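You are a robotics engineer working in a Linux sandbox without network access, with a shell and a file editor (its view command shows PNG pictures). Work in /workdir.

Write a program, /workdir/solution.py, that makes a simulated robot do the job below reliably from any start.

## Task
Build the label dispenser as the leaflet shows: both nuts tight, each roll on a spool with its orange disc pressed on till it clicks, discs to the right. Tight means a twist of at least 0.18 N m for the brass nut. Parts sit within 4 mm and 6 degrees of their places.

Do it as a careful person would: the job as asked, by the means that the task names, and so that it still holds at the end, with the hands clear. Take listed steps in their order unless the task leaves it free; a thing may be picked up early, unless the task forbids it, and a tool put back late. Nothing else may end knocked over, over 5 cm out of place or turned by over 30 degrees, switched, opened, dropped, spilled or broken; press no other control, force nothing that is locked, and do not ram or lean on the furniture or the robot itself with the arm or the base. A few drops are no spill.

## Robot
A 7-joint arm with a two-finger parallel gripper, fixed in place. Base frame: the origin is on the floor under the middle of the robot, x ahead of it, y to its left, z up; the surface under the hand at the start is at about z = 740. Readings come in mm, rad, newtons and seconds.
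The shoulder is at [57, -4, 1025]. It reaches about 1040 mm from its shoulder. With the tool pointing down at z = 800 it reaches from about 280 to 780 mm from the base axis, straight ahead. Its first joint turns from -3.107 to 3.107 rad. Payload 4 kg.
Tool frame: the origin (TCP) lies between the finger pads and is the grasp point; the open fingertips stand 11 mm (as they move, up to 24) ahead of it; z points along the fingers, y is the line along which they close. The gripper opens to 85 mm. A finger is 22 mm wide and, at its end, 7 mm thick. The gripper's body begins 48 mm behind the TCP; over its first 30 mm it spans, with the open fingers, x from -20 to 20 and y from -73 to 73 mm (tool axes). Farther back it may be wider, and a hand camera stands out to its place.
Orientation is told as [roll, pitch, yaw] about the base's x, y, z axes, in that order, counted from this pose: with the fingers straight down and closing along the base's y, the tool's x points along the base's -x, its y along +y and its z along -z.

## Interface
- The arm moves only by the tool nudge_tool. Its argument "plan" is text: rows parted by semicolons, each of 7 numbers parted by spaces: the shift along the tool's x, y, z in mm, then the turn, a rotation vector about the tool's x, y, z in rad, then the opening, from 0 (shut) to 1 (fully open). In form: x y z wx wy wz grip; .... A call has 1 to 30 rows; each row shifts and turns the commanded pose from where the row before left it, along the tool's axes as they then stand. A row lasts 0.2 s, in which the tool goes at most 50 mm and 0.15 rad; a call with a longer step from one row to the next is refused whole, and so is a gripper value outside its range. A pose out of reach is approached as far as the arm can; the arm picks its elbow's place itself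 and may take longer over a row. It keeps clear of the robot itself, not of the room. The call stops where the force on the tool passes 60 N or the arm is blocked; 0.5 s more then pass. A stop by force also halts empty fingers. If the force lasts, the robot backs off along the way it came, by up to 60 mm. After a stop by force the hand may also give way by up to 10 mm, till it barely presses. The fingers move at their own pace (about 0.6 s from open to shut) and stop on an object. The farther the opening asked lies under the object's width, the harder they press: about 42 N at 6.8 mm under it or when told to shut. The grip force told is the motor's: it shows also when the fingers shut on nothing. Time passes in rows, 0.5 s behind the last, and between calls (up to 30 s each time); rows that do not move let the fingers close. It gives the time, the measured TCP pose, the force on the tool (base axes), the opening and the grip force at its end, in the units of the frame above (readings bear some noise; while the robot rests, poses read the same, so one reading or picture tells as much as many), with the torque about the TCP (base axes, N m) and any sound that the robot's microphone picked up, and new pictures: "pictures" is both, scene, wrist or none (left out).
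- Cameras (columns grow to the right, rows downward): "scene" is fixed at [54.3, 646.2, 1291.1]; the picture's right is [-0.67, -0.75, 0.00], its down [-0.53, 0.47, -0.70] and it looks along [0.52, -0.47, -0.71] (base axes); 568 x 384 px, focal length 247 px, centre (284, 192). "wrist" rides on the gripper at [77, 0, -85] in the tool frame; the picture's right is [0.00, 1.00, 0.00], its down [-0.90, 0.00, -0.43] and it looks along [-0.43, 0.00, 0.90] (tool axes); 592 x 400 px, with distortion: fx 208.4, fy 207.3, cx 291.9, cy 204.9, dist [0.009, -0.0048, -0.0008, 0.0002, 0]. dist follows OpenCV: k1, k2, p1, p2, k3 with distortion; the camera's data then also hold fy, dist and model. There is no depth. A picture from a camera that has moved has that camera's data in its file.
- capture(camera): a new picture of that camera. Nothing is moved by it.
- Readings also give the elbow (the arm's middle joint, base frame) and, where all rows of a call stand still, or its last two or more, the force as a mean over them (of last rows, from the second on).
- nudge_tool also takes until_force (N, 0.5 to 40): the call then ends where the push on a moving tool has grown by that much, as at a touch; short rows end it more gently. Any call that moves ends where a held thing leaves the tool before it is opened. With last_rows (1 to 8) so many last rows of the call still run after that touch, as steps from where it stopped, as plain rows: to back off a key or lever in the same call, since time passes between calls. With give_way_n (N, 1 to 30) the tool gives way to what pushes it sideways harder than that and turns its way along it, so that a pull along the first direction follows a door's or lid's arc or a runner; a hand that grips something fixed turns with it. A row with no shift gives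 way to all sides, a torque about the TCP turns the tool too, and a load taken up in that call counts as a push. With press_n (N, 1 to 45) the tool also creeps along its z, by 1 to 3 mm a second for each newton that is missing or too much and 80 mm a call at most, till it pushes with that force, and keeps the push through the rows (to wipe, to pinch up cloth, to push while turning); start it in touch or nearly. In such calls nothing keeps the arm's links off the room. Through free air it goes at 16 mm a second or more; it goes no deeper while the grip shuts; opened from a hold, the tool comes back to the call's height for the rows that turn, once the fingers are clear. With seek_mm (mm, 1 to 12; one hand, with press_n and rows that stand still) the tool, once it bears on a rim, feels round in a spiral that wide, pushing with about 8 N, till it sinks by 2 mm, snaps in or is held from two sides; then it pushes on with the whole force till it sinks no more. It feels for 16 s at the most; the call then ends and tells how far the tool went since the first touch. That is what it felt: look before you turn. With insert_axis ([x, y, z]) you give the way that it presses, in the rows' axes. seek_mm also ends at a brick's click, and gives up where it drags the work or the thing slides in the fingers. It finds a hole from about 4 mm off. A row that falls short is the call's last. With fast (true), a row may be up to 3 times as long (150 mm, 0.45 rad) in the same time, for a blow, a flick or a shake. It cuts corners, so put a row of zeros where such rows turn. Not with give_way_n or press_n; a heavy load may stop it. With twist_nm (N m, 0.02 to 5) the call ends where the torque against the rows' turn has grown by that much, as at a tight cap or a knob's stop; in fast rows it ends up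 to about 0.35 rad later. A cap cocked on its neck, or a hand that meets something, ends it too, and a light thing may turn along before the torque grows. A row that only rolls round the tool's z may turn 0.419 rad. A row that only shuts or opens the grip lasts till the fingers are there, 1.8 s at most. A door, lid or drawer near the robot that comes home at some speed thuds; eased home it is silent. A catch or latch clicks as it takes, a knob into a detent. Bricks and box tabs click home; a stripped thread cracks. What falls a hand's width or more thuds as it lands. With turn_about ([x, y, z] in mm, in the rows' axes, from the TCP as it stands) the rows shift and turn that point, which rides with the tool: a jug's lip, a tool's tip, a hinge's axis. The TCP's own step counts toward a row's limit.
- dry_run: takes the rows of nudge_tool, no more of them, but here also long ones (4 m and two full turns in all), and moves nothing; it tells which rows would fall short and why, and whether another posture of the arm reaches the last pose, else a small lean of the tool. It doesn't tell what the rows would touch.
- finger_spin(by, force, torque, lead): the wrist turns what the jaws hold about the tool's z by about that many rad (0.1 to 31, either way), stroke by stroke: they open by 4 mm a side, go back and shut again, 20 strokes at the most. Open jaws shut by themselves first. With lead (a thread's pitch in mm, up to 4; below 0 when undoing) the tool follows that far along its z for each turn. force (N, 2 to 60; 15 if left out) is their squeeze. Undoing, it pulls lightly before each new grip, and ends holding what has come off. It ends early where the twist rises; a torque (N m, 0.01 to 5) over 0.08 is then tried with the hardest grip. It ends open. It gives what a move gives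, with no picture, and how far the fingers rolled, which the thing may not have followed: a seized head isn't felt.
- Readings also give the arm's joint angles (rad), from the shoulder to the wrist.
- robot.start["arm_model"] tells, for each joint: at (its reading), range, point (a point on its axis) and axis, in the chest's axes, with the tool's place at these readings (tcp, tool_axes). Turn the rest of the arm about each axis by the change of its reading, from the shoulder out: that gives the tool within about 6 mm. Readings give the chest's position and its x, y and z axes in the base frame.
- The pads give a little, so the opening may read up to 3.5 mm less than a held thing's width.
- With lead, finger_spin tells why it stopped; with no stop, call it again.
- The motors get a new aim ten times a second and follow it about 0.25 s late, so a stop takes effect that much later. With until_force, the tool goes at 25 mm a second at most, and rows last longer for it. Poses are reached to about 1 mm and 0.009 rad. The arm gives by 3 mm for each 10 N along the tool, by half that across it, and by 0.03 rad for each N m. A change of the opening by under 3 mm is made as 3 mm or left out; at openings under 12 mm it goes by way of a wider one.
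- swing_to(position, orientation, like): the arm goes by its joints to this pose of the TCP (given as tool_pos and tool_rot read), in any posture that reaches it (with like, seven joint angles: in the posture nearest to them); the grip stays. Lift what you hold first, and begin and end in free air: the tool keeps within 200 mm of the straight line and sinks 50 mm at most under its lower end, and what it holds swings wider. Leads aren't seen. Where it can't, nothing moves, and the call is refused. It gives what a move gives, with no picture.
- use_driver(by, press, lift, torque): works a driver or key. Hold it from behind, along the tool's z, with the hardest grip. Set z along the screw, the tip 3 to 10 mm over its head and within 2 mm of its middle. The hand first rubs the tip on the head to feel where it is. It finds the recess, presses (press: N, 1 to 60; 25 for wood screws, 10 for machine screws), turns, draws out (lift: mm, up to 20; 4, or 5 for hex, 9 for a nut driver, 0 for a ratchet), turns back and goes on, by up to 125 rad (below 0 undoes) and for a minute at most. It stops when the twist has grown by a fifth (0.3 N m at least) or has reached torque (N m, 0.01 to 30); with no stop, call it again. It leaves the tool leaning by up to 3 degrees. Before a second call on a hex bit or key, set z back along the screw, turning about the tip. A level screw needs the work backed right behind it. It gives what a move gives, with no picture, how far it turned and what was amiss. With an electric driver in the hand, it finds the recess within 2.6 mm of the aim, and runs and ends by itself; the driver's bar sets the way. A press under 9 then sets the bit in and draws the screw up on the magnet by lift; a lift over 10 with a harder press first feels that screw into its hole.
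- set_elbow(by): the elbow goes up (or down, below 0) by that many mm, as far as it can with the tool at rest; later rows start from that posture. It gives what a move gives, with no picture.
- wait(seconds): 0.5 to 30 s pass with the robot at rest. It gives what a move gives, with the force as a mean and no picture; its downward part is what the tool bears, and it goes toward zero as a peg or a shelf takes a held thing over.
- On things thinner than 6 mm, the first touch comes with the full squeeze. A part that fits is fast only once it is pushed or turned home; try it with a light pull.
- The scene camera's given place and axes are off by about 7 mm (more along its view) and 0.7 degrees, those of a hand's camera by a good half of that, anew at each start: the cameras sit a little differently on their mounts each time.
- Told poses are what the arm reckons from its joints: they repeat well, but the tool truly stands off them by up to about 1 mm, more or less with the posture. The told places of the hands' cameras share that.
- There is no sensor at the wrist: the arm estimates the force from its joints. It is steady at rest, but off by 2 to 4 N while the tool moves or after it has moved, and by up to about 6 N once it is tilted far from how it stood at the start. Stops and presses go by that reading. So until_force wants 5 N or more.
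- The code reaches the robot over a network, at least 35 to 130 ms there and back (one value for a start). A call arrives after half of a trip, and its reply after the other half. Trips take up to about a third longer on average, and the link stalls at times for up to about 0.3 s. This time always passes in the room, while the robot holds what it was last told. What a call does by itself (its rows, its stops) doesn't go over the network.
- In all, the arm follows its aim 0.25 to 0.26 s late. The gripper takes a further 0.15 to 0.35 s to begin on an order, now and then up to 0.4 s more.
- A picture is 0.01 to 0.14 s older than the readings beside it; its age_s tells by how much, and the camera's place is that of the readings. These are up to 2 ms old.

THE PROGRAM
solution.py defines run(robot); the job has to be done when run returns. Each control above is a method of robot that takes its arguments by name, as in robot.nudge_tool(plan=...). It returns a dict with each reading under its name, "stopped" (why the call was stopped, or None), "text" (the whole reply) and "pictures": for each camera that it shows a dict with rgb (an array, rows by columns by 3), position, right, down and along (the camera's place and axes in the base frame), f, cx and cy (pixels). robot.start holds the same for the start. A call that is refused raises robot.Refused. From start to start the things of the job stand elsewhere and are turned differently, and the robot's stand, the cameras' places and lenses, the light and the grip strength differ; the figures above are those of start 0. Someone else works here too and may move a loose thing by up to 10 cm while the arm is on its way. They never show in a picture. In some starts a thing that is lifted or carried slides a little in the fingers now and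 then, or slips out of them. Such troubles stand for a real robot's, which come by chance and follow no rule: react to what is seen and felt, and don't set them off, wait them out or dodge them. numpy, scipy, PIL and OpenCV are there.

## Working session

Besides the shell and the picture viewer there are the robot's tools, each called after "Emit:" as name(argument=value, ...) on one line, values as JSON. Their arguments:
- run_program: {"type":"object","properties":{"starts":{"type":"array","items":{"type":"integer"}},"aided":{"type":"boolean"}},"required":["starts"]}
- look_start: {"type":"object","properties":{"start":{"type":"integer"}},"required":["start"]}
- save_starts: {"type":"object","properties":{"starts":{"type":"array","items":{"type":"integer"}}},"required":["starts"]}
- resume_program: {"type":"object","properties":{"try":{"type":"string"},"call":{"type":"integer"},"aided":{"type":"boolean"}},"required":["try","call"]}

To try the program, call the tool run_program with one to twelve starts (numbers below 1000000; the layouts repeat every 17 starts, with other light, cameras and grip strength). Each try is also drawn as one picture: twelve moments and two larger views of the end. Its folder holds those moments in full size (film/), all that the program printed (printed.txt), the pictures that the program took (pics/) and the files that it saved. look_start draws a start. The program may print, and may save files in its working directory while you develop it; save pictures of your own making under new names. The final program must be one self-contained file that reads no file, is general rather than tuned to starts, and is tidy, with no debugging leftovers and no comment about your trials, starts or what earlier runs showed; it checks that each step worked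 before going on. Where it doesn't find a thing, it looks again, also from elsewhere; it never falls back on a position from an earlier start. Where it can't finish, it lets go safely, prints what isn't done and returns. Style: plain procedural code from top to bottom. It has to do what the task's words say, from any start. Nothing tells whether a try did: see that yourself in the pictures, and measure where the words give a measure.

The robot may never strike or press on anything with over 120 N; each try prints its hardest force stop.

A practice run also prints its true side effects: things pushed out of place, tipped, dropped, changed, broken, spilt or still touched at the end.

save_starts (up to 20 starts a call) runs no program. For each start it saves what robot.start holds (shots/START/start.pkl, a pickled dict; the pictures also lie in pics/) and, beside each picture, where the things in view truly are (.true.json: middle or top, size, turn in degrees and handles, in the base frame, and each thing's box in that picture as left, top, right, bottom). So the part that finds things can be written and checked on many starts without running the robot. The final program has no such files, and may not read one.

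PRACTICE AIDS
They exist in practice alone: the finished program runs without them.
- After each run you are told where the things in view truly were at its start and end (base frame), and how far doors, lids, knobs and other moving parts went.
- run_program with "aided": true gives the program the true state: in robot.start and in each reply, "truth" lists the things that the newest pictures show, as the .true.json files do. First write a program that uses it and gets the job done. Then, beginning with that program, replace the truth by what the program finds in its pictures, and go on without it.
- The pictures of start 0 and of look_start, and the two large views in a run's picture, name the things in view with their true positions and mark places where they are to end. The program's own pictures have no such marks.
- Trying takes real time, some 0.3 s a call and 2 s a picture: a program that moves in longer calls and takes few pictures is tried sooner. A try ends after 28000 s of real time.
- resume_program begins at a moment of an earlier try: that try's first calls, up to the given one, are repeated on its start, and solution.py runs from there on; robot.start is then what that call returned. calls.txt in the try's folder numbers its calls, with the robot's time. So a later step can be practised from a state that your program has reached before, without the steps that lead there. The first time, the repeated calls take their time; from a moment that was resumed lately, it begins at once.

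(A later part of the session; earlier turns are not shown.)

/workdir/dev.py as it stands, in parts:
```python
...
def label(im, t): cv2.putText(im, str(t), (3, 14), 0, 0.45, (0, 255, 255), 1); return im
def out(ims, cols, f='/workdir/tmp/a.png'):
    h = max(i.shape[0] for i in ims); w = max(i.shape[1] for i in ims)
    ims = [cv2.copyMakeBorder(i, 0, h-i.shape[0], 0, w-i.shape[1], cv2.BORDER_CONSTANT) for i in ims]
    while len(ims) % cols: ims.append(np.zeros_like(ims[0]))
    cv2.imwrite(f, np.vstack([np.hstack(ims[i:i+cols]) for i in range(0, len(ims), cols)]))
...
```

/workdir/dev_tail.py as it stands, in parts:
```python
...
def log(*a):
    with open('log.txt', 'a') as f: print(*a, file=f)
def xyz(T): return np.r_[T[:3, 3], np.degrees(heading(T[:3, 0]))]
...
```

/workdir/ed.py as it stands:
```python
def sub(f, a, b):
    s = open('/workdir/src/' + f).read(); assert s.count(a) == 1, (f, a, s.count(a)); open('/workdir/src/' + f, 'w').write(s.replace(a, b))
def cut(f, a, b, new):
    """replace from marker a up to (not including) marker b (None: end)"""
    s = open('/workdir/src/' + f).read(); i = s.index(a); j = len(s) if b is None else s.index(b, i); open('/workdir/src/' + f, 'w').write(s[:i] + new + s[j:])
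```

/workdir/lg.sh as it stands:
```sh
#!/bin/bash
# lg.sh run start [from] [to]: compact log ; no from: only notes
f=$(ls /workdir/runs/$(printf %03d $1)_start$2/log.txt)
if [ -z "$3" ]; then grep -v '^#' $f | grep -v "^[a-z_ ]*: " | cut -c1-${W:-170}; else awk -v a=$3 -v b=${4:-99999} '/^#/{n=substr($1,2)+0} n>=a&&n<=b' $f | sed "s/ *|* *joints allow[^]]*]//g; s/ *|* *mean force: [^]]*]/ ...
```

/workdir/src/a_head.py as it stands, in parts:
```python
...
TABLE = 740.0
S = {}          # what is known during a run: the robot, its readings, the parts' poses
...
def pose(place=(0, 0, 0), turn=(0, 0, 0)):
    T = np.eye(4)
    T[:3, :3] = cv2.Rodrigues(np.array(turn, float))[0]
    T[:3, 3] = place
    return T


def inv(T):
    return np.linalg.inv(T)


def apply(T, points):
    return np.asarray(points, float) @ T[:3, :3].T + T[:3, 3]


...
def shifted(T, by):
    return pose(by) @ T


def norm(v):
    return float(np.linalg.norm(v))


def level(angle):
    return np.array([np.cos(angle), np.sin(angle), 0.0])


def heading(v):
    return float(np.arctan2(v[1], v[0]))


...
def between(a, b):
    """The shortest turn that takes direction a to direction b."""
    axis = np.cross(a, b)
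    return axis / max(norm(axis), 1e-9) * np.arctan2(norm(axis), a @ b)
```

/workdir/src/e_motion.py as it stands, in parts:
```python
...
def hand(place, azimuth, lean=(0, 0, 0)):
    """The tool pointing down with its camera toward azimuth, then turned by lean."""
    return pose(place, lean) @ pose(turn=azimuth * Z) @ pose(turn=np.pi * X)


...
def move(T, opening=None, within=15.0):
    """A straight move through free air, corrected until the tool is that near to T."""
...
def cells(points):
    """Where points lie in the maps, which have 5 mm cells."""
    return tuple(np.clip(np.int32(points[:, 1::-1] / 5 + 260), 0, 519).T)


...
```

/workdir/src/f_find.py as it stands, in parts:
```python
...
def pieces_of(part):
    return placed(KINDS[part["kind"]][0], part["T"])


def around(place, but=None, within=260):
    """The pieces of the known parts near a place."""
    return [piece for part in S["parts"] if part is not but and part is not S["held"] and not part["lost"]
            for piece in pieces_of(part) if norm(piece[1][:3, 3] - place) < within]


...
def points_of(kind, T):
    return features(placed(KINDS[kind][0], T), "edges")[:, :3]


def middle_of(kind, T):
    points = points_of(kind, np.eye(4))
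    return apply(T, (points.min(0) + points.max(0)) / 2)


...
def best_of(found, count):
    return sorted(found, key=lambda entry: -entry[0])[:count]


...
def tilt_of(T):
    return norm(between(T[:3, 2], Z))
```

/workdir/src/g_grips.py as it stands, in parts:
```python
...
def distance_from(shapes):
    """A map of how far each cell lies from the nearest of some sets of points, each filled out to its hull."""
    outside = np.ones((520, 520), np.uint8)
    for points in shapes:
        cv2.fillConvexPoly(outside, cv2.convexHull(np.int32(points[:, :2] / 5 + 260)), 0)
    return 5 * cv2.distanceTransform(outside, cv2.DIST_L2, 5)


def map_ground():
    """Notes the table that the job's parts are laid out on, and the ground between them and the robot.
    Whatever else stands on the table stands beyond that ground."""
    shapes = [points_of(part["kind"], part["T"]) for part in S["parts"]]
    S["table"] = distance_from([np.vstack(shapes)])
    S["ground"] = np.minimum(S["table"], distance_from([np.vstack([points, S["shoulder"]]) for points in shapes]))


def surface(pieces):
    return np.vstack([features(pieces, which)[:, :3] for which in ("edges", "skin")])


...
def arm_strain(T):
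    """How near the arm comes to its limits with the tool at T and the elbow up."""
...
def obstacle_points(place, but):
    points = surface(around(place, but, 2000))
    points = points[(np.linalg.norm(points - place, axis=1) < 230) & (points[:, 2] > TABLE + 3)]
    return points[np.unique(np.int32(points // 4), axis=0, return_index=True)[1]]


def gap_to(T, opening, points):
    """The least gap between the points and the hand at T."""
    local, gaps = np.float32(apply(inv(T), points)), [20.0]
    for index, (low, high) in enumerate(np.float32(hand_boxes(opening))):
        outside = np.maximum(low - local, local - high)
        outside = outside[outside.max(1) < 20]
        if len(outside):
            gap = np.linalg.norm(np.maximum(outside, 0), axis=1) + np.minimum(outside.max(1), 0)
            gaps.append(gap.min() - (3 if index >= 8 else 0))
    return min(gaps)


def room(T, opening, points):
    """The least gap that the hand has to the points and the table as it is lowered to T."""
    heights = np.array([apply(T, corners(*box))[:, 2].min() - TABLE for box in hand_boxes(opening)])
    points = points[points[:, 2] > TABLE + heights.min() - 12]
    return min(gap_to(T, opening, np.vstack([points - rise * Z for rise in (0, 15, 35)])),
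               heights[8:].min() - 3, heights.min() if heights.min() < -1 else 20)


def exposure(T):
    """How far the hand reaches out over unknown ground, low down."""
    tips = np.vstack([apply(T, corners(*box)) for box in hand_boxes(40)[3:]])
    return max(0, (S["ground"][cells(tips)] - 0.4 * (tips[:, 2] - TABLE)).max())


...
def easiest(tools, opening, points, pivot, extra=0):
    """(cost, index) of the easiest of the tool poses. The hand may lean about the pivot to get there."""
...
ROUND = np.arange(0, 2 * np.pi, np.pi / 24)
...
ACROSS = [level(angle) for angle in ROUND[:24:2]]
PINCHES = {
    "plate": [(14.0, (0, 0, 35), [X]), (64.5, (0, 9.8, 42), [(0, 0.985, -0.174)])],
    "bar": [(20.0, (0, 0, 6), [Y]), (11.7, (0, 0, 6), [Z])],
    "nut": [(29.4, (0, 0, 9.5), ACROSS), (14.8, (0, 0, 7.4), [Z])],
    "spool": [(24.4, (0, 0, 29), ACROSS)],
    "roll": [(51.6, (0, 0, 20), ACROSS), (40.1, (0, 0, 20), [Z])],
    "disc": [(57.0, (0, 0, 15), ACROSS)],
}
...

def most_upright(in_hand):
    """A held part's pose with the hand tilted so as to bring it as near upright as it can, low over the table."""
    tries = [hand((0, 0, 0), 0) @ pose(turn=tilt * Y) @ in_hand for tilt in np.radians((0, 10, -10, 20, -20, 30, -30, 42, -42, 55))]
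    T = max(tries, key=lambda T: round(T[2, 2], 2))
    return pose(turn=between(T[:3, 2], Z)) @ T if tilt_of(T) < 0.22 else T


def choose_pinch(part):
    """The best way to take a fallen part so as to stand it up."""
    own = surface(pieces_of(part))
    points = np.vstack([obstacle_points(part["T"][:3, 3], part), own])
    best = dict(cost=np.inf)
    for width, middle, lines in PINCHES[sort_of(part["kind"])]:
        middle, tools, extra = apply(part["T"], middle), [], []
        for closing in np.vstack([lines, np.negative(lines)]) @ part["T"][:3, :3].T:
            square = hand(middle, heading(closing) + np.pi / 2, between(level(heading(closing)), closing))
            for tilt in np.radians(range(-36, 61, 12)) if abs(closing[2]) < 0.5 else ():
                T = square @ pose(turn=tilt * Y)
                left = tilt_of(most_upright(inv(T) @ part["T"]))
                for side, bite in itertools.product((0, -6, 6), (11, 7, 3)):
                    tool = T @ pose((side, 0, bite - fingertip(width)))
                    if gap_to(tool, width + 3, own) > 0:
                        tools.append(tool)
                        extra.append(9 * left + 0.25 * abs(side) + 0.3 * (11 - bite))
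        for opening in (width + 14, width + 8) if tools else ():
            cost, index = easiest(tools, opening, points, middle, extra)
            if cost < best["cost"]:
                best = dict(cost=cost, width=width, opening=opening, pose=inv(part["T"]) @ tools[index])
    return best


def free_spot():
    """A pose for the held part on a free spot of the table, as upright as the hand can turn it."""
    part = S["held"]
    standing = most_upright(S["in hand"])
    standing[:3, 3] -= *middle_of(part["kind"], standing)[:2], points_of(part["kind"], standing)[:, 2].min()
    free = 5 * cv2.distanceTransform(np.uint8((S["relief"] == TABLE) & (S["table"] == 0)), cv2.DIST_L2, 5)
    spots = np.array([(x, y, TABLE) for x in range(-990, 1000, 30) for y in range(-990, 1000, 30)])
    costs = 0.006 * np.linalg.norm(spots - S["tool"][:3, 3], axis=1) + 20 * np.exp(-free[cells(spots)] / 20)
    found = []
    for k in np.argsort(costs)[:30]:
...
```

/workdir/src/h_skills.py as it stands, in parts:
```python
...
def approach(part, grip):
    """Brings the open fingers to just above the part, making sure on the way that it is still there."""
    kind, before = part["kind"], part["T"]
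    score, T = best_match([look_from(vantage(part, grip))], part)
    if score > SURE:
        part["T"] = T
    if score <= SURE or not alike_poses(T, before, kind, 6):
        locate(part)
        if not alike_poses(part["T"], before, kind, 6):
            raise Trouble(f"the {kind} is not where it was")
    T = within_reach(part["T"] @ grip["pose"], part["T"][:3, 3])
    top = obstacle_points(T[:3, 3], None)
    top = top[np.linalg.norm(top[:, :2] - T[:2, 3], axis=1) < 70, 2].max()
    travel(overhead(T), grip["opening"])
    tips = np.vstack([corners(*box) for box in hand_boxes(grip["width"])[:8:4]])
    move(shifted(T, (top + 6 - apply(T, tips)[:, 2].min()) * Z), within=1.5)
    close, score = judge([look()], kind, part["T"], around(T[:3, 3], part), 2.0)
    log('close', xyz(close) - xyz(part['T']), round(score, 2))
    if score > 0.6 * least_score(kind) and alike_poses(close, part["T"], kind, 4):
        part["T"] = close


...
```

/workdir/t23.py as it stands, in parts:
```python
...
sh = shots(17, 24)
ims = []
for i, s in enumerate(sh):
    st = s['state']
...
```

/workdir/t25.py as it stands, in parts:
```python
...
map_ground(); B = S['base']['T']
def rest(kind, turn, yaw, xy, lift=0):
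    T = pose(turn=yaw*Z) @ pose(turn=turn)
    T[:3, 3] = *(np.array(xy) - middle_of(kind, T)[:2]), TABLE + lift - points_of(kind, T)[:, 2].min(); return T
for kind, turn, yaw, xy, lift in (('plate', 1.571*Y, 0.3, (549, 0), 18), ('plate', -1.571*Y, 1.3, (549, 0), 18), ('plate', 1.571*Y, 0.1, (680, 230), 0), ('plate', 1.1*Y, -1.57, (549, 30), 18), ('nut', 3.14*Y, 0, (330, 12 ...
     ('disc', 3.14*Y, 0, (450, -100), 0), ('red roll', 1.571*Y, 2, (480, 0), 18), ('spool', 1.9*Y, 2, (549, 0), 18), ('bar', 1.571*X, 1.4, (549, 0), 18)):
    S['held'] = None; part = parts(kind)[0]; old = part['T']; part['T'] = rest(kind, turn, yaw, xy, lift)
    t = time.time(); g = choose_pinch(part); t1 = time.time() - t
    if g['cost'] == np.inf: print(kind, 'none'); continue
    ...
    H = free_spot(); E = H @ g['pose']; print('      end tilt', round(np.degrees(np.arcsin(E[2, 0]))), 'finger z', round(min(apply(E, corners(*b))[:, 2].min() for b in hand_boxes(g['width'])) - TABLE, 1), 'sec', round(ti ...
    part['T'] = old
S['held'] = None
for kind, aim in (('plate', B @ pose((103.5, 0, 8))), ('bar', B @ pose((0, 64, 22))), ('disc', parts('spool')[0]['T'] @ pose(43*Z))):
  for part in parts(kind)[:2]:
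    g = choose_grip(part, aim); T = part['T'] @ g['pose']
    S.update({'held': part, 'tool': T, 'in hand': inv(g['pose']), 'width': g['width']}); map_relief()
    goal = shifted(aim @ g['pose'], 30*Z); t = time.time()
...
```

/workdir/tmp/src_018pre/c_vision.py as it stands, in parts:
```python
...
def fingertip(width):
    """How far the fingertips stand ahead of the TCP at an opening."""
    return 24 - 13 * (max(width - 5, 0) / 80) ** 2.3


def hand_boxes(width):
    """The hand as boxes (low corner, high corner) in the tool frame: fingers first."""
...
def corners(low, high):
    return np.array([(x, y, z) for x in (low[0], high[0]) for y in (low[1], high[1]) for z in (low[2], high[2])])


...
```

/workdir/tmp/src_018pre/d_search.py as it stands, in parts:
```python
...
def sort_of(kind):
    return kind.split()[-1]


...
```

```bash
cd /workdir && python - <<'EOF'
from ed import *
sub('g_grips.py', '''np.minimum(S["table"], distance_from([np.vstack([points, S["shoulder"]]) for points in shapes]))''', '''distance_from([np.vstack([points, S["shoulder"]]) for points in shapes])''')
cut('g_grips.py', 'def most_upright(', None, '''def most_upright(in_hand):
    """A held part's pose with the hand tilted so as to bring it as near upright as it can, low over the table."""
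    tilts = np.radians((0, 10, -10, 20, -20, 30, -30, 42, -42, 55))
    return max((hand((0, 0, 0), 0) @ pose(turn=tilt * Y) @ in_hand for tilt in tilts), key=lambda T: round(T[2, 2], 2))


def choose_pinch(part):
    """The best way to take a fallen part so as to stand it up."""
    own = surface(pieces_of(part))
    points = np.vstack([obstacle_points(part["T"][:3, 3], part), own])
    best = dict(cost=np.inf)
    for width, middle, lines in PINCHES[sort_of(part["kind"])]:
        middle, tools, extra = apply(part["T"], middle), [], []
        for closing in np.vstack([lines, np.negative(lines)]) @ part["T"][:3, :3].T:
            square = hand(middle, heading(closing) + np.pi / 2, between(level(heading(closing)), closing))
            for tilt in np.radians(range(-36, 61, 12)) if abs(closing[2]) < 0.5 else ():
                T = square @ pose(turn=tilt * Y)
                left = tilt_of(most_upright(inv(T) @ part["T"]))
                for side, bite in itertools.product((0, -5, 5, -9, 9), (11, 7, 4, 1.5)):
                    tool = T @ pose((side, 0, bite - fingertip(width)))
                    if lowest_tip(tool, width) > TABLE - 1 and gap_to(tool, width + 3, own[::3]) > 0:
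                        tools.append(tool)
                        extra.append(9 * left + 12 * (left > 1.65) + 0.05 * side ** 2 + 8 / bite)
        for opening in (width + 14, width + 8) if tools else ():
            cost, index = easiest(tools, opening, points, middle, extra)
            if cost < best["cost"]:
                best = dict(cost=cost, width=width, opening=opening, pose=inv(part["T"]) @ tools[index])
    return best


def free_spot():
    """A pose for the held part on a free spot of the table, as upright as the hand can turn it."""
    kind, standing = S["held"]["kind"], most_upright(S["in hand"])
    if tilt_of(standing) < 0.22:
        standing = pose(turn=between(standing[:3, 2], Z)) @ standing
    standing[:3, 3] -= *middle_of(kind, standing)[:2], points_of(kind, standing)[:, 2].min()
    free = np.uint8(np.maximum(S["table"], S["ground"]) < 20)
    free[cells(surface(around(S["tool"][:3, 3], within=2000)))] = 0
    free = 5 * cv2.distanceTransform(cv2.erode(free, np.ones((3, 3), np.uint8)), cv2.DIST_L2, 5)
    spots = np.array([(x, y, TABLE) for x in range(-990, 1000, 20) for y in range(-990, 1000, 20)])
    points, found = points_of(kind, standing), []
    for spot in spots[free[cells(spots)] > 10]:
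        turns = [pose(spot, yaw * Z) for yaw in ROUND[::2]]
        costs = [0.006 * norm(spot - S["tool"][:3, 3]) + 40 * np.exp(-free[cells(apply(T, points))].min() / 12) for T in turns]
        found.append((-min(costs), spot, costs, [T @ standing for T in turns]))
    rated = []
    for _, spot, costs, homes in best_of(found, 60):
        cost, index = easiest([shifted(T, 8 * Z) @ inv(S["in hand"]) for T in homes], S["width"] + 12,
                              obstacle_points(spot, None), spot, costs)
        rated.append((-cost, homes[index]))
    log('free spot', round(-best_of(rated, 1)[0][0], 1), xyz(best_of(rated, 1)[0][1]), 'tilt', round(np.degrees(tilt_of(standing))))
    return best_of(rated, 1)[0][1]


''')
sub('g_grips.py', '''    heights = np.array([apply(T, corners(*box))[:, 2].min() - TABLE for box in hand_boxes(opening)])
    points = points[points[:, 2] > TABLE + heights.min() - 12]
''', '''    heights = np.array([apply(T, corners(*box))[:, 2].min() - TABLE for box in hand_boxes(opening)])
    points = points[points[:, 2] > TABLE + heights.min() - 12]
''')
sub('g_grips.py', 'def gap_to(', '''def lowest_tip(T, width):
    return min(apply(T, corners(*box))[:, 2].min() for box in hand_boxes(width)[:8:4])


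def gap_to(''')
sub('h_skills.py', '''    tips = np.vstack([corners(*box) for box in hand_boxes(grip["width"])[:8:4]])
    move(shifted(T, (top + 6 - apply(T, tips)[:, 2].min()) * Z), within=1.5)''', '''    move(shifted(T, (top + 6 - lowest_tip(T, grip["width"])) * Z), within=1.5)''')
sub('g_grips.py', '"disc": [(57.0, (0, 0, 15), ACROSS)]', '"disc": [(57.0, (0, 0, 15.2), ACROSS)]')
s = open('t25.py').read().replace('(330, 120)', '(340, -90)'); s = s[:s.index("S['held'] = None\nfor kind, aim")]; open('t25.py', 'w').write(s)
EOF
python t25.py && ./mk.sh && wc -l src/*
```

```text
plate [0.   1.57 0.  ] cost 9.2 64.5 78.5 tilt -12 tip-centre [-14.19   7.39  16.43] sec 0.6 free spot 30.2 [448.02 277.91 754.26 105.  ] tilt 25
      end tilt 55 finger z 42.6 sec 0.6
plate [-0.   -1.57 -0.  ] cost 9.6 64.5 78.5 tilt -12 tip-centre [-14.19  -7.39  16.43] sec 1.2 free spot 30.5 [535.04 278.84 754.26 -90.  ] tilt 25
      end tilt 55 finger z 42.6 sec 0.6
plate [0.   1.57 0.  ] cost 21.6 64.5 78.5 tilt 0 tip-centre [-19.51   7.39  10.42] sec 0.3 free spot 29.9 [449.37 272.87 754.27 105.  ] tilt 36
      end tilt 55 finger z 40.6 sec 0.7
plate [0.  1.1 0. ] cost 5.8 64.5 78.5 tilt -24 tip-centre [-9.2   7.39 21.63] sec 0.6 free spot 14.1 [510.   290.   740.    90.23] tilt 0
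      end tilt 39 finger z 22.9 sec 0.7
nut [0.   3.14 0.  ] cost 22.4 29.4 43.4 tilt -36 tip-centre [ 3.73  0.02 19.98] sec 1.3 free spot 11.1 [333.68 283.58 753.6   31.87] tilt 89
      end tilt 55 finger z -0.2 sec 3.4
nut [0.   1.57 0.  ] cost 15.9 29.4 43.4 tilt 0 tip-centre [-7.1   0.02 21.69] sec 5.1 free spot 12.2 [ 290.02 -125.72  745.09 -125.18] tilt 35
      end tilt 55 finger z 7.1 sec 2.6
disc [0.   3.14 0.  ] cost 31.4 57.0 71.0 tilt -36 tip-centre [ 4.99  0.   12.18] sec 0.8 free spot 4.4 [ 330.   -161.6   768.13  -90.  ] tilt 89
      end tilt 55 finger z 11.2 sec 1.7
red roll [0.   1.57 0.  ] cost 3.5 51.6 65.6 tilt -36 tip-centre [0.04 0.   9.22] sec 2.8 free spot 25.0 [ 450. -290.  740.    0.] tilt 0
      end tilt 54 finger z 4.6 sec 3.3
spool [0.  1.9 0. ] cost 7.9 24.4 38.4 tilt 60 tip-centre [ 2.36  0.   17.2 ] sec 2.1 free spot 29.5 [ 290. -130.  740.  180.] tilt 0
      end tilt -49 finger z 21.8 sec 0.9
bar [1.57 0.   0.  ] cost 18.0 11.7 25.7 tilt 0 tip-centre [-0.   -0.15 19.96] sec 1.6 free spot 5.6 [404.15  10.   749.85  90.  ] tilt 90
      end tilt 0 finger z 5.9 sec 1.4
1758 solution.py
   63 src/a_head.py
  144 src/b_shapes.py
  167 src/c_vision.py
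  115 src/d_search.py
  222 src/e_motion.py
  215 src/f_find.py
  211 src/g_grips.py
  454 src/h_skills.py
   87 src/y_start.py
   31 src/z_run.py
 1709 total
```

```bash
cd /workdir && python - <<'EOF'
from ed import *
sub('g_grips.py', '9 * left + 12 * (left > 1.65)', '6 * left + 8 * (left > 0.25) + 12 * (left > 1.65)')
s = open('t25.py').read()
s = s.replace("    part['T'] = old\n", '''    part['T'] = old
    free = np.uint8(np.maximum(S["table"], S["ground"]) < 20); free[cells(surface(around(S["tool"][:3, 3], within=2000)))] = 0
    im = cv2.cvtColor(free*200, cv2.COLOR_GRAY2BGR); im[cells(apply(E, S['load']))] = (255, 100, 0); im[cells(points_of(kind, H))] = (0, 0, 255)
    print('      strain', round(arm_strain(E), 1), 'expo', round(exposure(E)), 'room', round(room(shifted(E, 8*Z), g['width'] + 12, obstacle_points(H[:3, 3], None)), 1))
    ims.append(label(cv2.resize(im[170:350, 280:430], None, fx=1.7, fy=1.7, interpolation=0), kind))
''').replace('def rest', 'ims = []\ndef rest') + 'out(ims, 5)\n'
open('t25.py', 'w').write(s)
EOF
python t25.py
```

```text
plate [0.   1.57 0.  ] cost 13.1 64.5 78.5 tilt -36 tip-centre [-6.74  7.39 21.94] sec 0.6 free spot 21.6 [450.   290.   740.   105.09] tilt 0
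      end tilt 53 finger z 20.0 sec 1.1
      strain 2.0 expo 0 room 9.9
plate [-0.   -1.57 -0.  ] cost 10.7 64.5 78.5 tilt 48 tip-centre [ 0.71  7.39 24.2 ] sec 0.6 free spot 19.6 [370. -30. 740.   0.] tilt 0
      end tilt -41 finger z 19.0 sec 0.9
      strain 1.2 expo 0 room 20.0
plate [0.   1.57 0.  ] cost 27.7 64.5 78.5 tilt 0 tip-centre [-19.51   7.39  10.42] sec 0.3 free spot 29.9 [449.37 272.87 754.27 105.  ] tilt 36
      end tilt 55 finger z 40.6 sec 0.7
      strain 2.0 expo 0 room 18.7
plate [0.  1.1 0. ] cost 5.2 64.5 78.5 tilt -24 tip-centre [-9.2   7.39 21.63] sec 0.6 free spot 14.1 [510.   290.   740.    90.23] tilt 0
      end tilt 39 finger z 22.9 sec 0.7
      strain 1.5 expo 0 room 10.8
nut [0.   3.14 0.  ] cost 25.7 29.4 43.4 tilt -36 tip-centre [ 3.73  0.02 19.98] sec 1.3 free spot 11.1 [333.68 283.58 753.6   31.87] tilt 89
      end tilt 55 finger z -0.2 sec 3.3
      strain 2.0 expo 0 room 11.0
nut [0.   1.57 0.  ] cost 17.3 29.4 37.4 tilt -21 tip-centre [ 7.1   0.02 22.54] sec 4.4 free spot 47.9 [330.   289.95 740.    90.  ] tilt 0
      end tilt 66 finger z -9.4 sec 6.2
      strain 2.3 expo 4 room -3.6
disc [0.   3.14 0.  ] cost 34.7 57.0 71.0 tilt -36 tip-centre [ 4.99  0.   12.18] sec 0.8 free spot 4.4 [ 330.   -161.6   768.13  -90.  ] tilt 89
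      end tilt 55 finger z 11.2 sec 1.6
      strain 2.0 expo 0 room 14.8
red roll [0.   1.57 0.  ] cost 3.5 51.6 65.6 tilt -36 tip-centre [0.04 0.   9.22] sec 2.8 free spot 25.0 [ 450. -290.  740.    0.] tilt 0
      end tilt 54 finger z 4.6 sec 3.2
      strain 2.7 expo 44 room 2.2
spool [0.  1.9 0. ] cost 7.5 24.4 38.4 tilt 60 tip-centre [ 2.36  0.   17.2 ] sec 1.3 free spot 29.5 [ 290. -130.  740.  180.] tilt 0
      end tilt -49 finger z 21.8 sec 0.9
      strain 1.4 expo 0 room 20.0
bar [1.57 0.   0.  ] cost 21.3 11.7 25.7 tilt 0 tip-centre [-0.   -0.15 19.96] sec 1.7 free spot 5.6 [404.15  10.   749.85  90.  ] tilt 90
      end tilt 0 finger z 5.9 sec 1.4
      strain 0.5 expo 0 room 20.0
```

View /workdir/tmp/a.png

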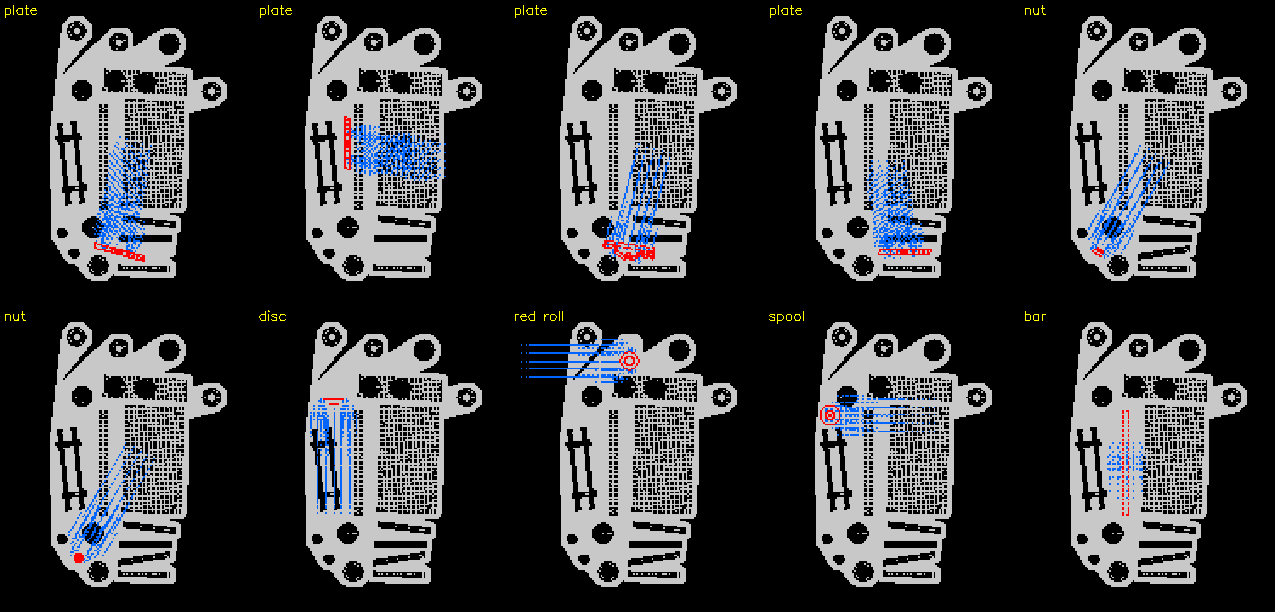

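```bash
cd /workdir && python - <<'EOF'
from ed import *
sub('g_grips.py', '    if tilt_of(standing) < 0.22:', '    if kind == "plate" and tilt_of(standing) < 0.3:')
EOF
./mk.sh
```

```text
1758 solution.py
```

Emit:
run_program(starts=[19,22,26,27], aided=true)

```text
start 19: the program ran to its end; ended at 2453 s after 1059 calls; force stops 0; side effects: none; picture: runs/018_start19/film.png
truly, at the start (base frame, mm): dispenser base middle [570.0, 412.0, 763.0], turned -45.0 degrees; side plate middle [328.0, 686.0, 769.0], turned -35.0 degrees; side plate middle [349.0, 628.0, 769.0], turned -40.0 degrees; side plate middle [406.0, 601.0, 769.0], turned -42.0 degrees; side plate middle [442.0, 586.0, 769.0], turned -45.0 degrees; locking bar middle [473.0, 309.0, 746.0], turned -39.0 degrees; steel rod middle [395.0, 281.0, 757.0], turned 47.0 degrees; rubber rod middle [365.0, 248.0, 757.0], turned 47.0 degrees; spool middle [608.0, 160.0, 780.0], turned -45.0 degrees; red label roll middle [811.0, 95.0, 760.0], turned -53.0 degrees; spool middle [672.0, 223.0, 780.0], turned -45.0 degrees; yellow label roll middle [869.0, 269.0, 760.0], turned -58.0 degrees; spool middle [735.0, 287.0, 780.0], turned -45.0 degrees; blue label roll middle [685.0, -13.0, 760.0], turned -104.0 degrees; brass nut middle [198.0, 489.0, 747.0], turned -18.0 degrees; brass nut middle [204.0, 391.0, 747.0], turned 147.0 degrees
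truly, at the end (base frame, mm): dispenser base middle [551.0, 409.0, 763.0], turned -47.0 degrees; side plate middle [481.0, 485.0, 777.0], turned -47.0 degrees; side plate middle [621.0, 334.0, 777.0], turned -47.0 degrees; side plate middle [528.0, 435.0, 777.0], turned -47.0 degrees; side plate middle [575.0, 384.0, 777.0], turned -47.0 degrees; locking bar middle [598.0, 454.0, 769.0], turned -47.0 degrees; steel rod middle [507.0, 368.0, 775.0], turned 43.0 degrees; rubber rod middle [526.0, 386.0, 775.0], turned 43.0 degrees; spool middle [508.0, 463.0, 794.0], turned -137.0 degrees; red label roll middle [509.0, 462.0, 793.0], turned -137.0 degrees; spool middle [556.0, 413.0, 794.0], turned 43.0 degrees; yellow label roll middle [556.0, 413.0, 793.0], turned 43.0 degrees; spool middle [603.0, 362.0, 794.0], turned 43.0 degrees; blue label roll middle [603.0, 362.0, 793.0], turned 43.0 degrees; brass nut middle [505.0, 553.0, 784.0], turned 139.0 degrees; clip disc middle [591.0, 375.0, 794.0], turned 43.0 degrees
Trying again: the plate slipped out of the fingers.
Trying again: the nut is not between the fingers.
Trying again: the base is not where it was.
Trying again: the nut is not between the fingers.
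Trying again: the blue unit has left its place.
The dispenser is built.

start 22: the program ran to its end; ended at 1445 s after 631 calls; force stops 0; side effects: none; picture: runs/018_start22/film.png
truly, at the start (base frame, mm): dispenser base middle [522.0, 472.0, 763.0], turned -39.0 degrees; side plate middle [299.0, 698.0, 769.0], turned -48.0 degrees; side plate middle [343.0, 678.0, 769.0], turned -43.0 degrees; side plate middle [361.0, 633.0, 769.0], turned -47.0 degrees; side plate middle [388.0, 603.0, 769.0], turned -47.0 degrees; locking bar middle [403.0, 373.0, 746.0], turned -41.0 degrees; steel rod middle [361.0, 337.0, 757.0], turned 49.0 degrees; rubber rod middle [332.0, 304.0, 757.0], turned 49.0 degrees; spool middle [602.0, 218.0, 780.0], turned -41.0 degrees; red label roll middle [762.0, 188.0, 760.0], turned -57.0 degrees; spool middle [660.0, 286.0, 780.0], turned -41.0 degrees; yellow label roll middle [856.0, 358.0, 760.0], turned -43.0 degrees; spool middle [719.0, 354.0, 780.0], turned -41.0 degrees; blue label roll middle [725.0, 112.0, 760.0], turned 35.0 degrees; brass nut middle [158.0, 539.0, 747.0], turned 132.0 degrees; brass nut middle [187.0, 435.0, 747.0], turned -46.0 degrees
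truly, at the end (base frame, mm): dispenser base middle [522.0, 472.0, 763.0], turned -39.0 degrees; side plate middle [305.0, 669.0, 747.0], turned 99.0 degrees; side plate middle [602.0, 406.0, 777.0], turned -39.0 degrees; side plate middle [527.0, 170.0, 769.0], turned -127.0 degrees; side plate middle [371.0, 608.0, 747.0], turned 115.0 degrees; locking bar middle [403.0, 373.0, 746.0], turned -41.0 degrees; steel rod middle [361.0, 337.0, 757.0], turned 49.0 degrees; rubber rod middle [332.0, 304.0, 757.0], turned 49.0 degrees; spool middle [602.0, 218.0, 780.0], turned -41.0 degrees; spool middle [660.0, 286.0, 780.0], turned -41.0 degrees; yellow label roll middle [856.0, 358.0, 760.0], turned -43.0 degrees; spool middle [719.0, 354.0, 780.0], turned -41.0 degrees; brass nut middle [158.0, 539.0, 747.0], turned 132.0 degrees; brass nut middle [187.0, 435.0, 747.0], turned -46.0 degrees; clip disc middle [204.0, 595.0, 748.0], turned 179.0 degrees; clip disc middle [252.0, 512.0, 748.0], turned 57.0 degrees
Trying again: the plate slipped out of the fingers.
Trying again: the plate is not where it was.
Trying again: the plate is not between the fingers.
Trying again: the plate slipped out of the fingers.
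Trying again: the fingers met something at the plate.
Trying again: the plate is not between the fingers.
Trying again: the arm does not reach its aim.
Trying again: the arm does not reach its aim.
Trying again: the arm does not reach its aim.
Trying again: the arm does not reach its aim.
Trying again: the arm does not reach its aim.
Trying again: the arm does not reach its aim.
Trying again: the arm does not reach its aim.
Trying again: the arm does not reach its aim.
Not done: the side plates, the locking bar, the nuts, the rods, the red roll, the yellow roll, the blue roll, the last check.

start 26: the program ran to its end; ended at 1477 s after 642 calls; force stops 0; side effects: none; picture: runs/018_start26/film.png
truly, at the start (base frame, mm): dispenser base middle [520.0, 49.0, 763.0], turned -92.0 degrees; side plate middle [534.0, 400.0, 769.0], turned -90.0 degrees; side plate middle [673.0, 337.0, 769.0], turned -96.0 degrees; side plate middle [538.0, 287.0, 769.0], turned -92.0 degrees; side plate middle [566.0, 241.0, 769.0], turned -94.0 degrees; locking bar middle [658.0, -20.0, 746.0], turned 89.0 degrees; steel rod middle [373.0, 117.0, 757.0], turned 4.0 degrees; rubber rod middle [329.0, 114.0, 757.0], turned 4.0 degrees; spool middle [390.0, -162.0, 780.0], turned -88.0 degrees; red label roll middle [525.0, -252.0, 760.0], turned -29.0 degrees; spool middle [480.0, -159.0, 780.0], turned -88.0 degrees; yellow label roll middle [689.0, -272.0, 760.0], turned 96.0 degrees; spool middle [570.0, -157.0, 780.0], turned -88.0 degrees; blue label roll middle [428.0, -251.0, 760.0], turned -20.0 degrees; brass nut middle [304.0, 403.0, 747.0], turned -58.0 degrees; brass nut middle [266.0, 174.0, 747.0], turned -73.0 degrees
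truly, at the end (base frame, mm): dispenser base middle [522.0, 50.0, 763.0], turned -94.0 degrees; side plate middle [528.0, 153.0, 777.0], turned -94.0 degrees; side plate middle [524.0, 84.0, 777.0], turned -94.0 degrees; side plate middle [516.0, -53.0, 777.0], turned -94.0 degrees; side plate middle [520.0, 15.0, 777.0], turned -94.0 degrees; locking bar middle [586.0, 45.0, 768.0], turned 86.0 degrees; steel rod middle [461.0, 54.0, 775.0], turned -4.0 degrees; rubber rod middle [487.0, 52.0, 775.0], turned 176.0 degrees; spool middle [530.0, 118.0, 794.0], turned -3.0 degrees; red label roll middle [531.0, 119.0, 793.0], turned -4.0 degrees; spool middle [527.0, 48.0, 794.0], turned -3.0 degrees; yellow label roll middle [527.0, 49.0, 793.0], turned 177.0 degrees; spool middle [523.0, -18.0, 794.0], turned 176.0 degrees; blue label roll middle [523.0, -18.0, 793.0], turned 176.0 degrees; brass nut middle [577.0, -91.0, 781.0], turned 170.0 degrees; brass nut middle [595.0, 183.0, 782.0], turned -62.0 degrees
Trying again: the red unit has left its place.
The dispenser is built.

start 27: the program ran to its end; ended at 2664 s after 1149 calls; force stops 0; side effects: none; picture: runs/018_start27/film.png
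truly, at the start (base frame, mm): dispenser base middle [483.0, 493.0, 763.0], turned -51.0 degrees; side plate middle [307.0, 780.0, 769.0], turned -39.0 degrees; side plate middle [288.0, 704.0, 769.0], turned -46.0 degrees; side plate middle [297.0, 639.0, 769.0], turned -48.0 degrees; side plate middle [353.0, 639.0, 769.0], turned -47.0 degrees; locking bar middle [366.0, 378.0, 746.0], turned -43.0 degrees; steel rod middle [361.0, 314.0, 757.0], turned 42.0 degrees; rubber rod middle [329.0, 285.0, 757.0], turned 42.0 degrees; spool middle [537.0, 231.0, 780.0], turned -45.0 degrees; red label roll middle [711.0, 146.0, 760.0], turned -173.0 degrees; spool middle [724.0, 267.0, 773.0], turned -13.0 degrees; yellow label roll middle [805.0, 365.0, 760.0], turned -30.0 degrees; spool middle [700.0, 399.0, 774.0], turned -93.0 degrees; blue label roll middle [622.0, 85.0, 760.0], turned -93.0 degrees; brass nut middle [102.0, 591.0, 747.0], turned 159.0 degrees; brass nut middle [122.0, 508.0, 747.0], turned 146.0 degrees
truly, at the end (base frame, mm): dispenser base middle [483.0, 493.0, 763.0], turned -51.0 degrees; side plate middle [418.0, 574.0, 777.0], turned -51.0 degrees; side plate middle [462.0, 520.0, 777.0], turned -51.0 degrees; side plate middle [549.0, 413.0, 777.0], turned -51.0 degrees; side plate middle [506.0, 467.0, 777.0], turned -51.0 degrees; locking bar middle [533.0, 534.0, 768.0], turned -51.0 degrees; steel rod middle [436.0, 455.0, 775.0], turned -141.0 degrees; rubber rod middle [455.0, 473.0, 780.0], turned -135.0 degrees; spool middle [445.0, 551.0, 794.0], turned -141.0 degrees; red label roll middle [444.0, 551.0, 793.0], turned 40.0 degrees; spool middle [487.0, 498.0, 794.0], turned 39.0 degrees; yellow label roll middle [487.0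, 498.0, 793.0], turned 39.0 degrees; spool middle [530.0, 444.0, 794.0], turned 39.0 degrees; blue label roll middle [530.0, 445.0, 793.0], turned 39.0 degrees; brass nut middle [620.0, 428.0, 781.0], turned 49.0 degrees; brass nut middle [446.0, 640.0, 781.0], turned 93.0 degrees
Trying again: the plate slipped out of the fingers.
Trying again: the rubber rod has left its place.
Trying again: the fingers met something at the rubber rod.
Trying again: the fingers met something at the rubber rod.
Trying again: the fingers met something at the rubber rod.
Trying again: the fingers met something at the rubber rod.
Trying again: the rubber rod has left its place.
Trying again: the rubber rod is not where it was.
Trying again: the rubber rod slipped out of the fingers.
Trying again: the fingers met something at the rubber rod.
Trying again: the fingers met something at the rubber rod.
Trying again: the fingers met something at the rubber rod.
Trying again: the fingers met something at the rubber rod.
Trying again: the fingers met something at the rubber rod.
Not done: the rods, the red roll, the yellow roll, the blue roll, the last check.
```

```bash
cd /workdir && ./lg.sh 18 22 | tail -n +22 | grep -v "^follow\|in hand" | head -90 | cut -c1-160
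```

```text
close [-0.65 -0.13  0.   -0.11] 0.63
left -0.1 off 0.3
width 14.0
DROP plate [389.73 600.63 806.1  -47.23]
TROUBLE the plate slipped out of the fingers
again base [ 0.16 -0.14  0.    0.  ] 0.77
again holder [-0.14 -0.08  0.   -0.06] 0.81
  check plate 0.14 [-2.4   4.64  0.    1.85] True
  check plate 0.1 [ 0.02 -0.26  0.    1.42] True
  check plate 0.15 [ 3.01 -2.47  0.    0.95] True
  check plate 0.08 [-1.86 -2.27  0.    1.95] True
locate plate 0.13 [-12.04  -2.17   1.52] 19
   hint 0.67 [364.87 629.81 757.19] 66
   hint 0.67 [364.86 629.81 757.2 ] 66
   hint 0.67 [364.85 629.8  757.2 ] 66
located plate 0.67 [365.   629.9  757.42] -47 66 loose
TRUTH [(274, 725, 747, 69, 90), (319, 702, 755, -48, 72), (339, 657, 755, -47, 72), (366, 630, 758, -47, 67)]
locate plate 0.0 [ 0.37 -0.42  3.88] 12
   hint 0.67 [338.2  656.17 755.09] 71
   hint 0.67 [338.2  656.16 755.1 ] 71
   hint 0.66 [273.5  724.93 746.26] 90
located plate 0.65 [338.3  656.05 755.12] -47 71 loose
TRUTH [(274, 725, 747, 69, 90), (319, 702, 755, -48, 72), (339, 657, 755, -47, 72), (366, 630, 758, -47, 67)]
locate plate 0.0 [ 3.63  3.   -7.02] 3
   hint 0.68 [318.39 701.86 753.89] 75
   hint 0.67 [318.6  701.93 754.44] 73
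   hint 0.66 [318.37 701.86 753.7 ] 76
located plate 0.68 [318.77 701.7  755.19] -48 71 loose
TRUTH [(274, 725, 747, 69, 90), (319, 702, 755, -48, 72), (339, 657, 755, -47, 72), (366, 630, 758, -47, 67)]
locate plate 0.0 [-2.65  3.75  3.88] 5
   hint 0.74 [273.61 724.88 746.73] 91
   hint 0.74 [273.61 724.89 746.73] 91
   hint 0.28 [368.63 625.98 772.22] 68
located plate 0.75 [273.63 724.84 745.88] 118 91 loose
TRUTH [(274, 725, 747, 69, 90), (319, 702, 755, -48, 72), (339, 657, 755, -47, 72), (366, 630, 758, -47, 67)]
take plate [337.2  681.49 745.53 -47.58] cost 18.5 w 64.5 tilt 24
again plate [ 0.19 -0.13  0.   -0.04] 0.64
close [-0.12 -0.04  0.   -0.01] 0.53
left -0.4 off 0.1
width 63.5
free spot 18.4 [ 500.65  153.51  754.1  -135.  ] tilt 41
locate plate 0.24 [-0.18 -5.23  6.44] 16
   hint 0.66 [512.44 178.12 745.87] 88
   hint 0.66 [512.45 178.13 745.9 ] 88
   hint 0.66 [512.45 178.13 745.91] 88
located plate 0.63 [512.67 178.21 746.07] -119 87 loose
TRUTH [(274, 725, 747, 97, 90), (513, 179, 747, -58, 90), (339, 657, 747, 40, 90), (368, 628, 757, -47, 69)]
take plate [357.12 636.12 745.65 -47.24] cost 16.3 w 64.5 tilt 12
again plate [1.05 2.93 0.   0.02] 0.31
locate plate 0.67 [ 1.74  0.26 -1.08] 20
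located plate 0.67 [338.7  656.42 746.48] 146 91 loose
TRUTH [(274, 725, 747, 97, 90), (513, 179, 747, -58, 90), (339, 657, 747, 40, 90), (368, 628, 757, -47, 69)]
TROUBLE the plate is not where it was
again base [-0.09 -0.03  0.    0.01] 0.78
again holder [ 0.09  0.06  0.   -0.01] 0.82
  check plate 0.78 [-0.64 -0.13  0.   -0.08] True
locate plate 0.67 [ 0.37 -0.25  0.11] 1
located plate 0.67 [338.45 656.33 746.48] 146 92 loose
TRUTH [(274, 725, 747, 97, 90), (513, 179, 747, -58, 90), (339, 657, 747, 40, 90), (368, 628, 757, -47, 69)]
take plate [383.15 610.69 745.49 -47.03] cost 15.5 w 64.5 tilt 13
again plate [ 2.01 -2.25  0.   -0.62] 0.62
close [ 0.5  -0.17  0.    0.09] 0.5
left -0.5 off 0.3
width 0.0
TROUBLE the plate is not between the fingers
again base [0.03 0.   0.   0.01] 0.75
again holder [0.28 0.36 0.   0.09] 0.81
  check plate 0.07 [ 1.03  3.22  0.   -1.79] True
  check plate 0.16 [-0.46  1.49  0.    2.75] True
locate plate 0.63 [-0.37 11.51  9.82] 10
located plate 0.63 [336.78 667.53 746.23] 138 91 loose
TRUTH [(274, 725, 747, 97, 90), (513, 179, 747, -58, 90), (337, 668, 747, 113, 90), (386, 628, 747, 101, 90)]
locate plate 0.26 [  5.82  -5.93 -11.35] 17
   hint 0.63 [385.46 627.31 746.47] 88
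   hint 0.62 [385.48 627.3  746.4 ] 88
   hint 0.62 [385.47 627.31 746.45] 88
located plate 0.66 [385.6  627.07 746.15] 139 91 loose
TRUTH [(274, 725, 747, 97, 90), (513, 179, 747, -58, 90), (337, 668, 747, 113, 90), (386, 628, 747, 101, 90)]
take plate [404.09 604.74 746.86 139.49] cost 34.6 w 64.5 tilt 48
again plate [ 0.08  0.31  0.   -0.03] 0.7
close [-0.11 -0.02  0.    0.07] 0.75
left -0.2 off 0.1
width 64.8
free spot 42.4 [393.66 593.47 748.21 -45.  ] tilt 84
locate plate 0.64 [ 1.53 -2.99 -2.05] 8
located plate 0.64 [370.53 607.2  745.79] 150 93 loose
TRUTH [(274, 725, 747, 97, 90), (513, 179, 747, -58, 90), (337, 670, 747, 112, 90), (371, 608, 747, 115, 90)]
take plate [359.93 650.08 746.74 138.05] cost 19.7 w 64.5 tilt 12
again plate [-0.03  1.47  0.    0.15] 0.74
close [-0.15 -0.6   0.   -0.37] 0.43
```

```bash
cd /workdir && ./lg.sh 18 22 | tail -n +22 | grep -v "^follow\|in hand\|hint\|^again\|^locate \|check" | sed -n '56,92p' | cut -c1-150; grep -n "does not reach" -B6 runs/018_start22/log.txt | head -8 | sed "s/ *|* *joints allow[^]]*]//g" | cut -c1-330
```

```text
TRUTH [(307, 711, 747, 99, 90), (513, 179, 747, -58, 90), (285, 627, 747, 130, 90), (371, 608, 747, 115, 90)]
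take plate [ 494.92  155.33  744.49 -119.42] cost 14.3 w 64.5 tilt 24
close [-0.15  0.21  0.   -0.22] 0.47
left -1.1 off 1.3
width 64.8
free spot 15.9 [ 530.    190.    740.   -134.27] tilt 0
located plate 0.65 [526.77 189.6  768.62] -135 1 loose
TRUTH [(307, 711, 747, 99, 90), (527, 190, 769, -135, 0), (285, 627, 747, 130, 90), (371, 608, 747, 115, 90)]
take plate [ 526.77  189.6   740.   -134.82] cost 0.5 w 14.0 tilt 0
close [0.08 0.41 0.   0.07] 0.73
left 0.9 off 0.3
width 14.0
DROP plate [602.48 405.72 778.   -39.2 ]
TROUBLE the plate slipped out of the fingers
located plate 0.63 [284.67 626.15 745.89] 167 91 loose
TRUTH [(307, 711, 747, 99, 90), (602, 406, 777, -39, 0), (285, 627, 747, 130, 90), (371, 608, 747, 115, 90)]
located plate 0.66 [601.95 406.11 776.97] -39 0 loose
TRUTH [(307, 711, 747, 99, 90), (602, 406, 777, -39, 0), (285, 627, 747, 130, 90), (371, 608, 747, 115, 90)]
take plate [310.57 613.13 746.42 166.84] cost 45.9 w 64.5 tilt 0
close [ 0.   -0.18  0.   -0.1 ] 0.54
left 9.3 off 10.0
TROUBLE the fingers met something at the plate
located plate 0.67 [284.68 626.23 746.09] -141 90 loose
TRUTH [(308, 714, 747, 83, 90), (602, 406, 777, -39, 0), (285, 627, 747, 130, 90), (371, 608, 747, 115, 90)]
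take plate [ 310.59  613.2   746.13 -141.42] cost 37.1 w 64.5 tilt 36
close [ 0.06 -0.36  0.    0.09] 0.63
left 0.3 off 0.3
width 0.0
TROUBLE the plate is not between the fingers
located plate 0.73 [300.54 723.01 746.35] 117 91 loose
TRUTH [(301, 723, 747, 156, 90), (602, 406, 777, -39, 0), (312, 645, 747, 133, 90), (371, 608, 747, 115, 90)]
located plate 0.63 [310.9  644.38 746.2 ] -43 90 loose
TRUTH [(301, 723, 747, 156, 90), (602, 406, 777, -39, 0), (312, 645, 747, 133, 90), (371, 608, 747, 115, 90)]
take plate [338.65 635.94 745.98 -43.46] cost 31.6 w 64.5 tilt 36
close [-0.27 -0.14  0.   -0.  ] 0.64
left -0.1 off 0.2
width 62.8
659-#453 fit_plates>fit_part>set_right>locate>look_round>look_from>travel 13  t1184 [305.0, 662.4, 870.0] F [0.6, 0.1, 2.8] M [0.03, 0.37, 0.01] w 85.2 0.0 q [ 1.5  1.3  1.6  0.6  1.6 -1.7 -3.1]  out of reach, approached as far as the arm can: row 2 (row 2: joint 7 at its end (1 is at the shoulder); short by 1.0 mm and 0.052 rad
660-#454 fit_plates>fit_part>set_right>locate>look_round>look_from>travel>lift_elbow set_elbow {'by': 200} t1185 [305.2, 662.2, 870.3] F [1.3, -0.4, 1.7] M [0.07, 0.43, 0.0] w 85.2 0.1 q [ 1.5  1.3  1.6  0.6  1.7 -1.7 -3.1]  out of reach, approached as far as the arm can: row 1
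661-#455 fit_plates>fit_part>set_right>locate>look_round>look_from>travel>move 12  t1186 [305.4, 661.1, 869.7] F [0.4, -0.7, 1.1] M [0.14, 0.23, 0.08] w 85.2 0.1 q [ 1.5  1.3  1.6  0.6  1.6 -1.7 -3.1]  out of reach, approached as far as the arm can: row 1 (row 1: joint 7 at its end (1 is at the shoulder); short by 1.0 mm and 0.0
662-#456 fit_plates>fit_part>set_right>locate>look_round>look_from>travel>move 12  t1187 [305.4, 661.1, 869.6] F [0.4, -0.3, 1.0] M [0.07, 0.23, 0.11] w 85.2 0.0 q [ 1.5  1.3  1.6  0.6  1.6 -1.7 -3.1]  out of reach, approached as far as the arm can: row 1 (row 1: joint 7 at its end (1 is at the shoulder); short by 1.0 mm and 0.0
663-#457 fit_plates>fit_part>set_right>locate>look_round>look_from>travel>move 12  t1188 [305.2, 660.2, 869.9] F [-0.3, 0.3, 1.1] M [0.01, 0.12, 0.13] w 85.2 0.0 q [ 1.5  1.3  1.6  0.6  1.6 -1.7 -3.1]  out of reach, approached as far as the arm can: row 1 (row 1: joint 7 at its end (1 is at the shoulder); short by 1.0 mm and 0.0
664-#458 fit_plates>fit_part>set_right>locate>look_round>look_from>travel>move 12  t1189 [304.5, 659.7, 868.9] F [0.0, 0.5, 2.0] M [-0.01, 0.22, 0.09] w 85.2 0.1 q [ 1.5  1.3  1.6  0.7  1.6 -1.7 -3.1]  out of reach, approached as far as the arm can: row 1 (row 1: joint 7 at its end (1 is at the shoulder); short by 1.0 mm and 0.0
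665:TROUBLE the arm does not reach its aim
--
```

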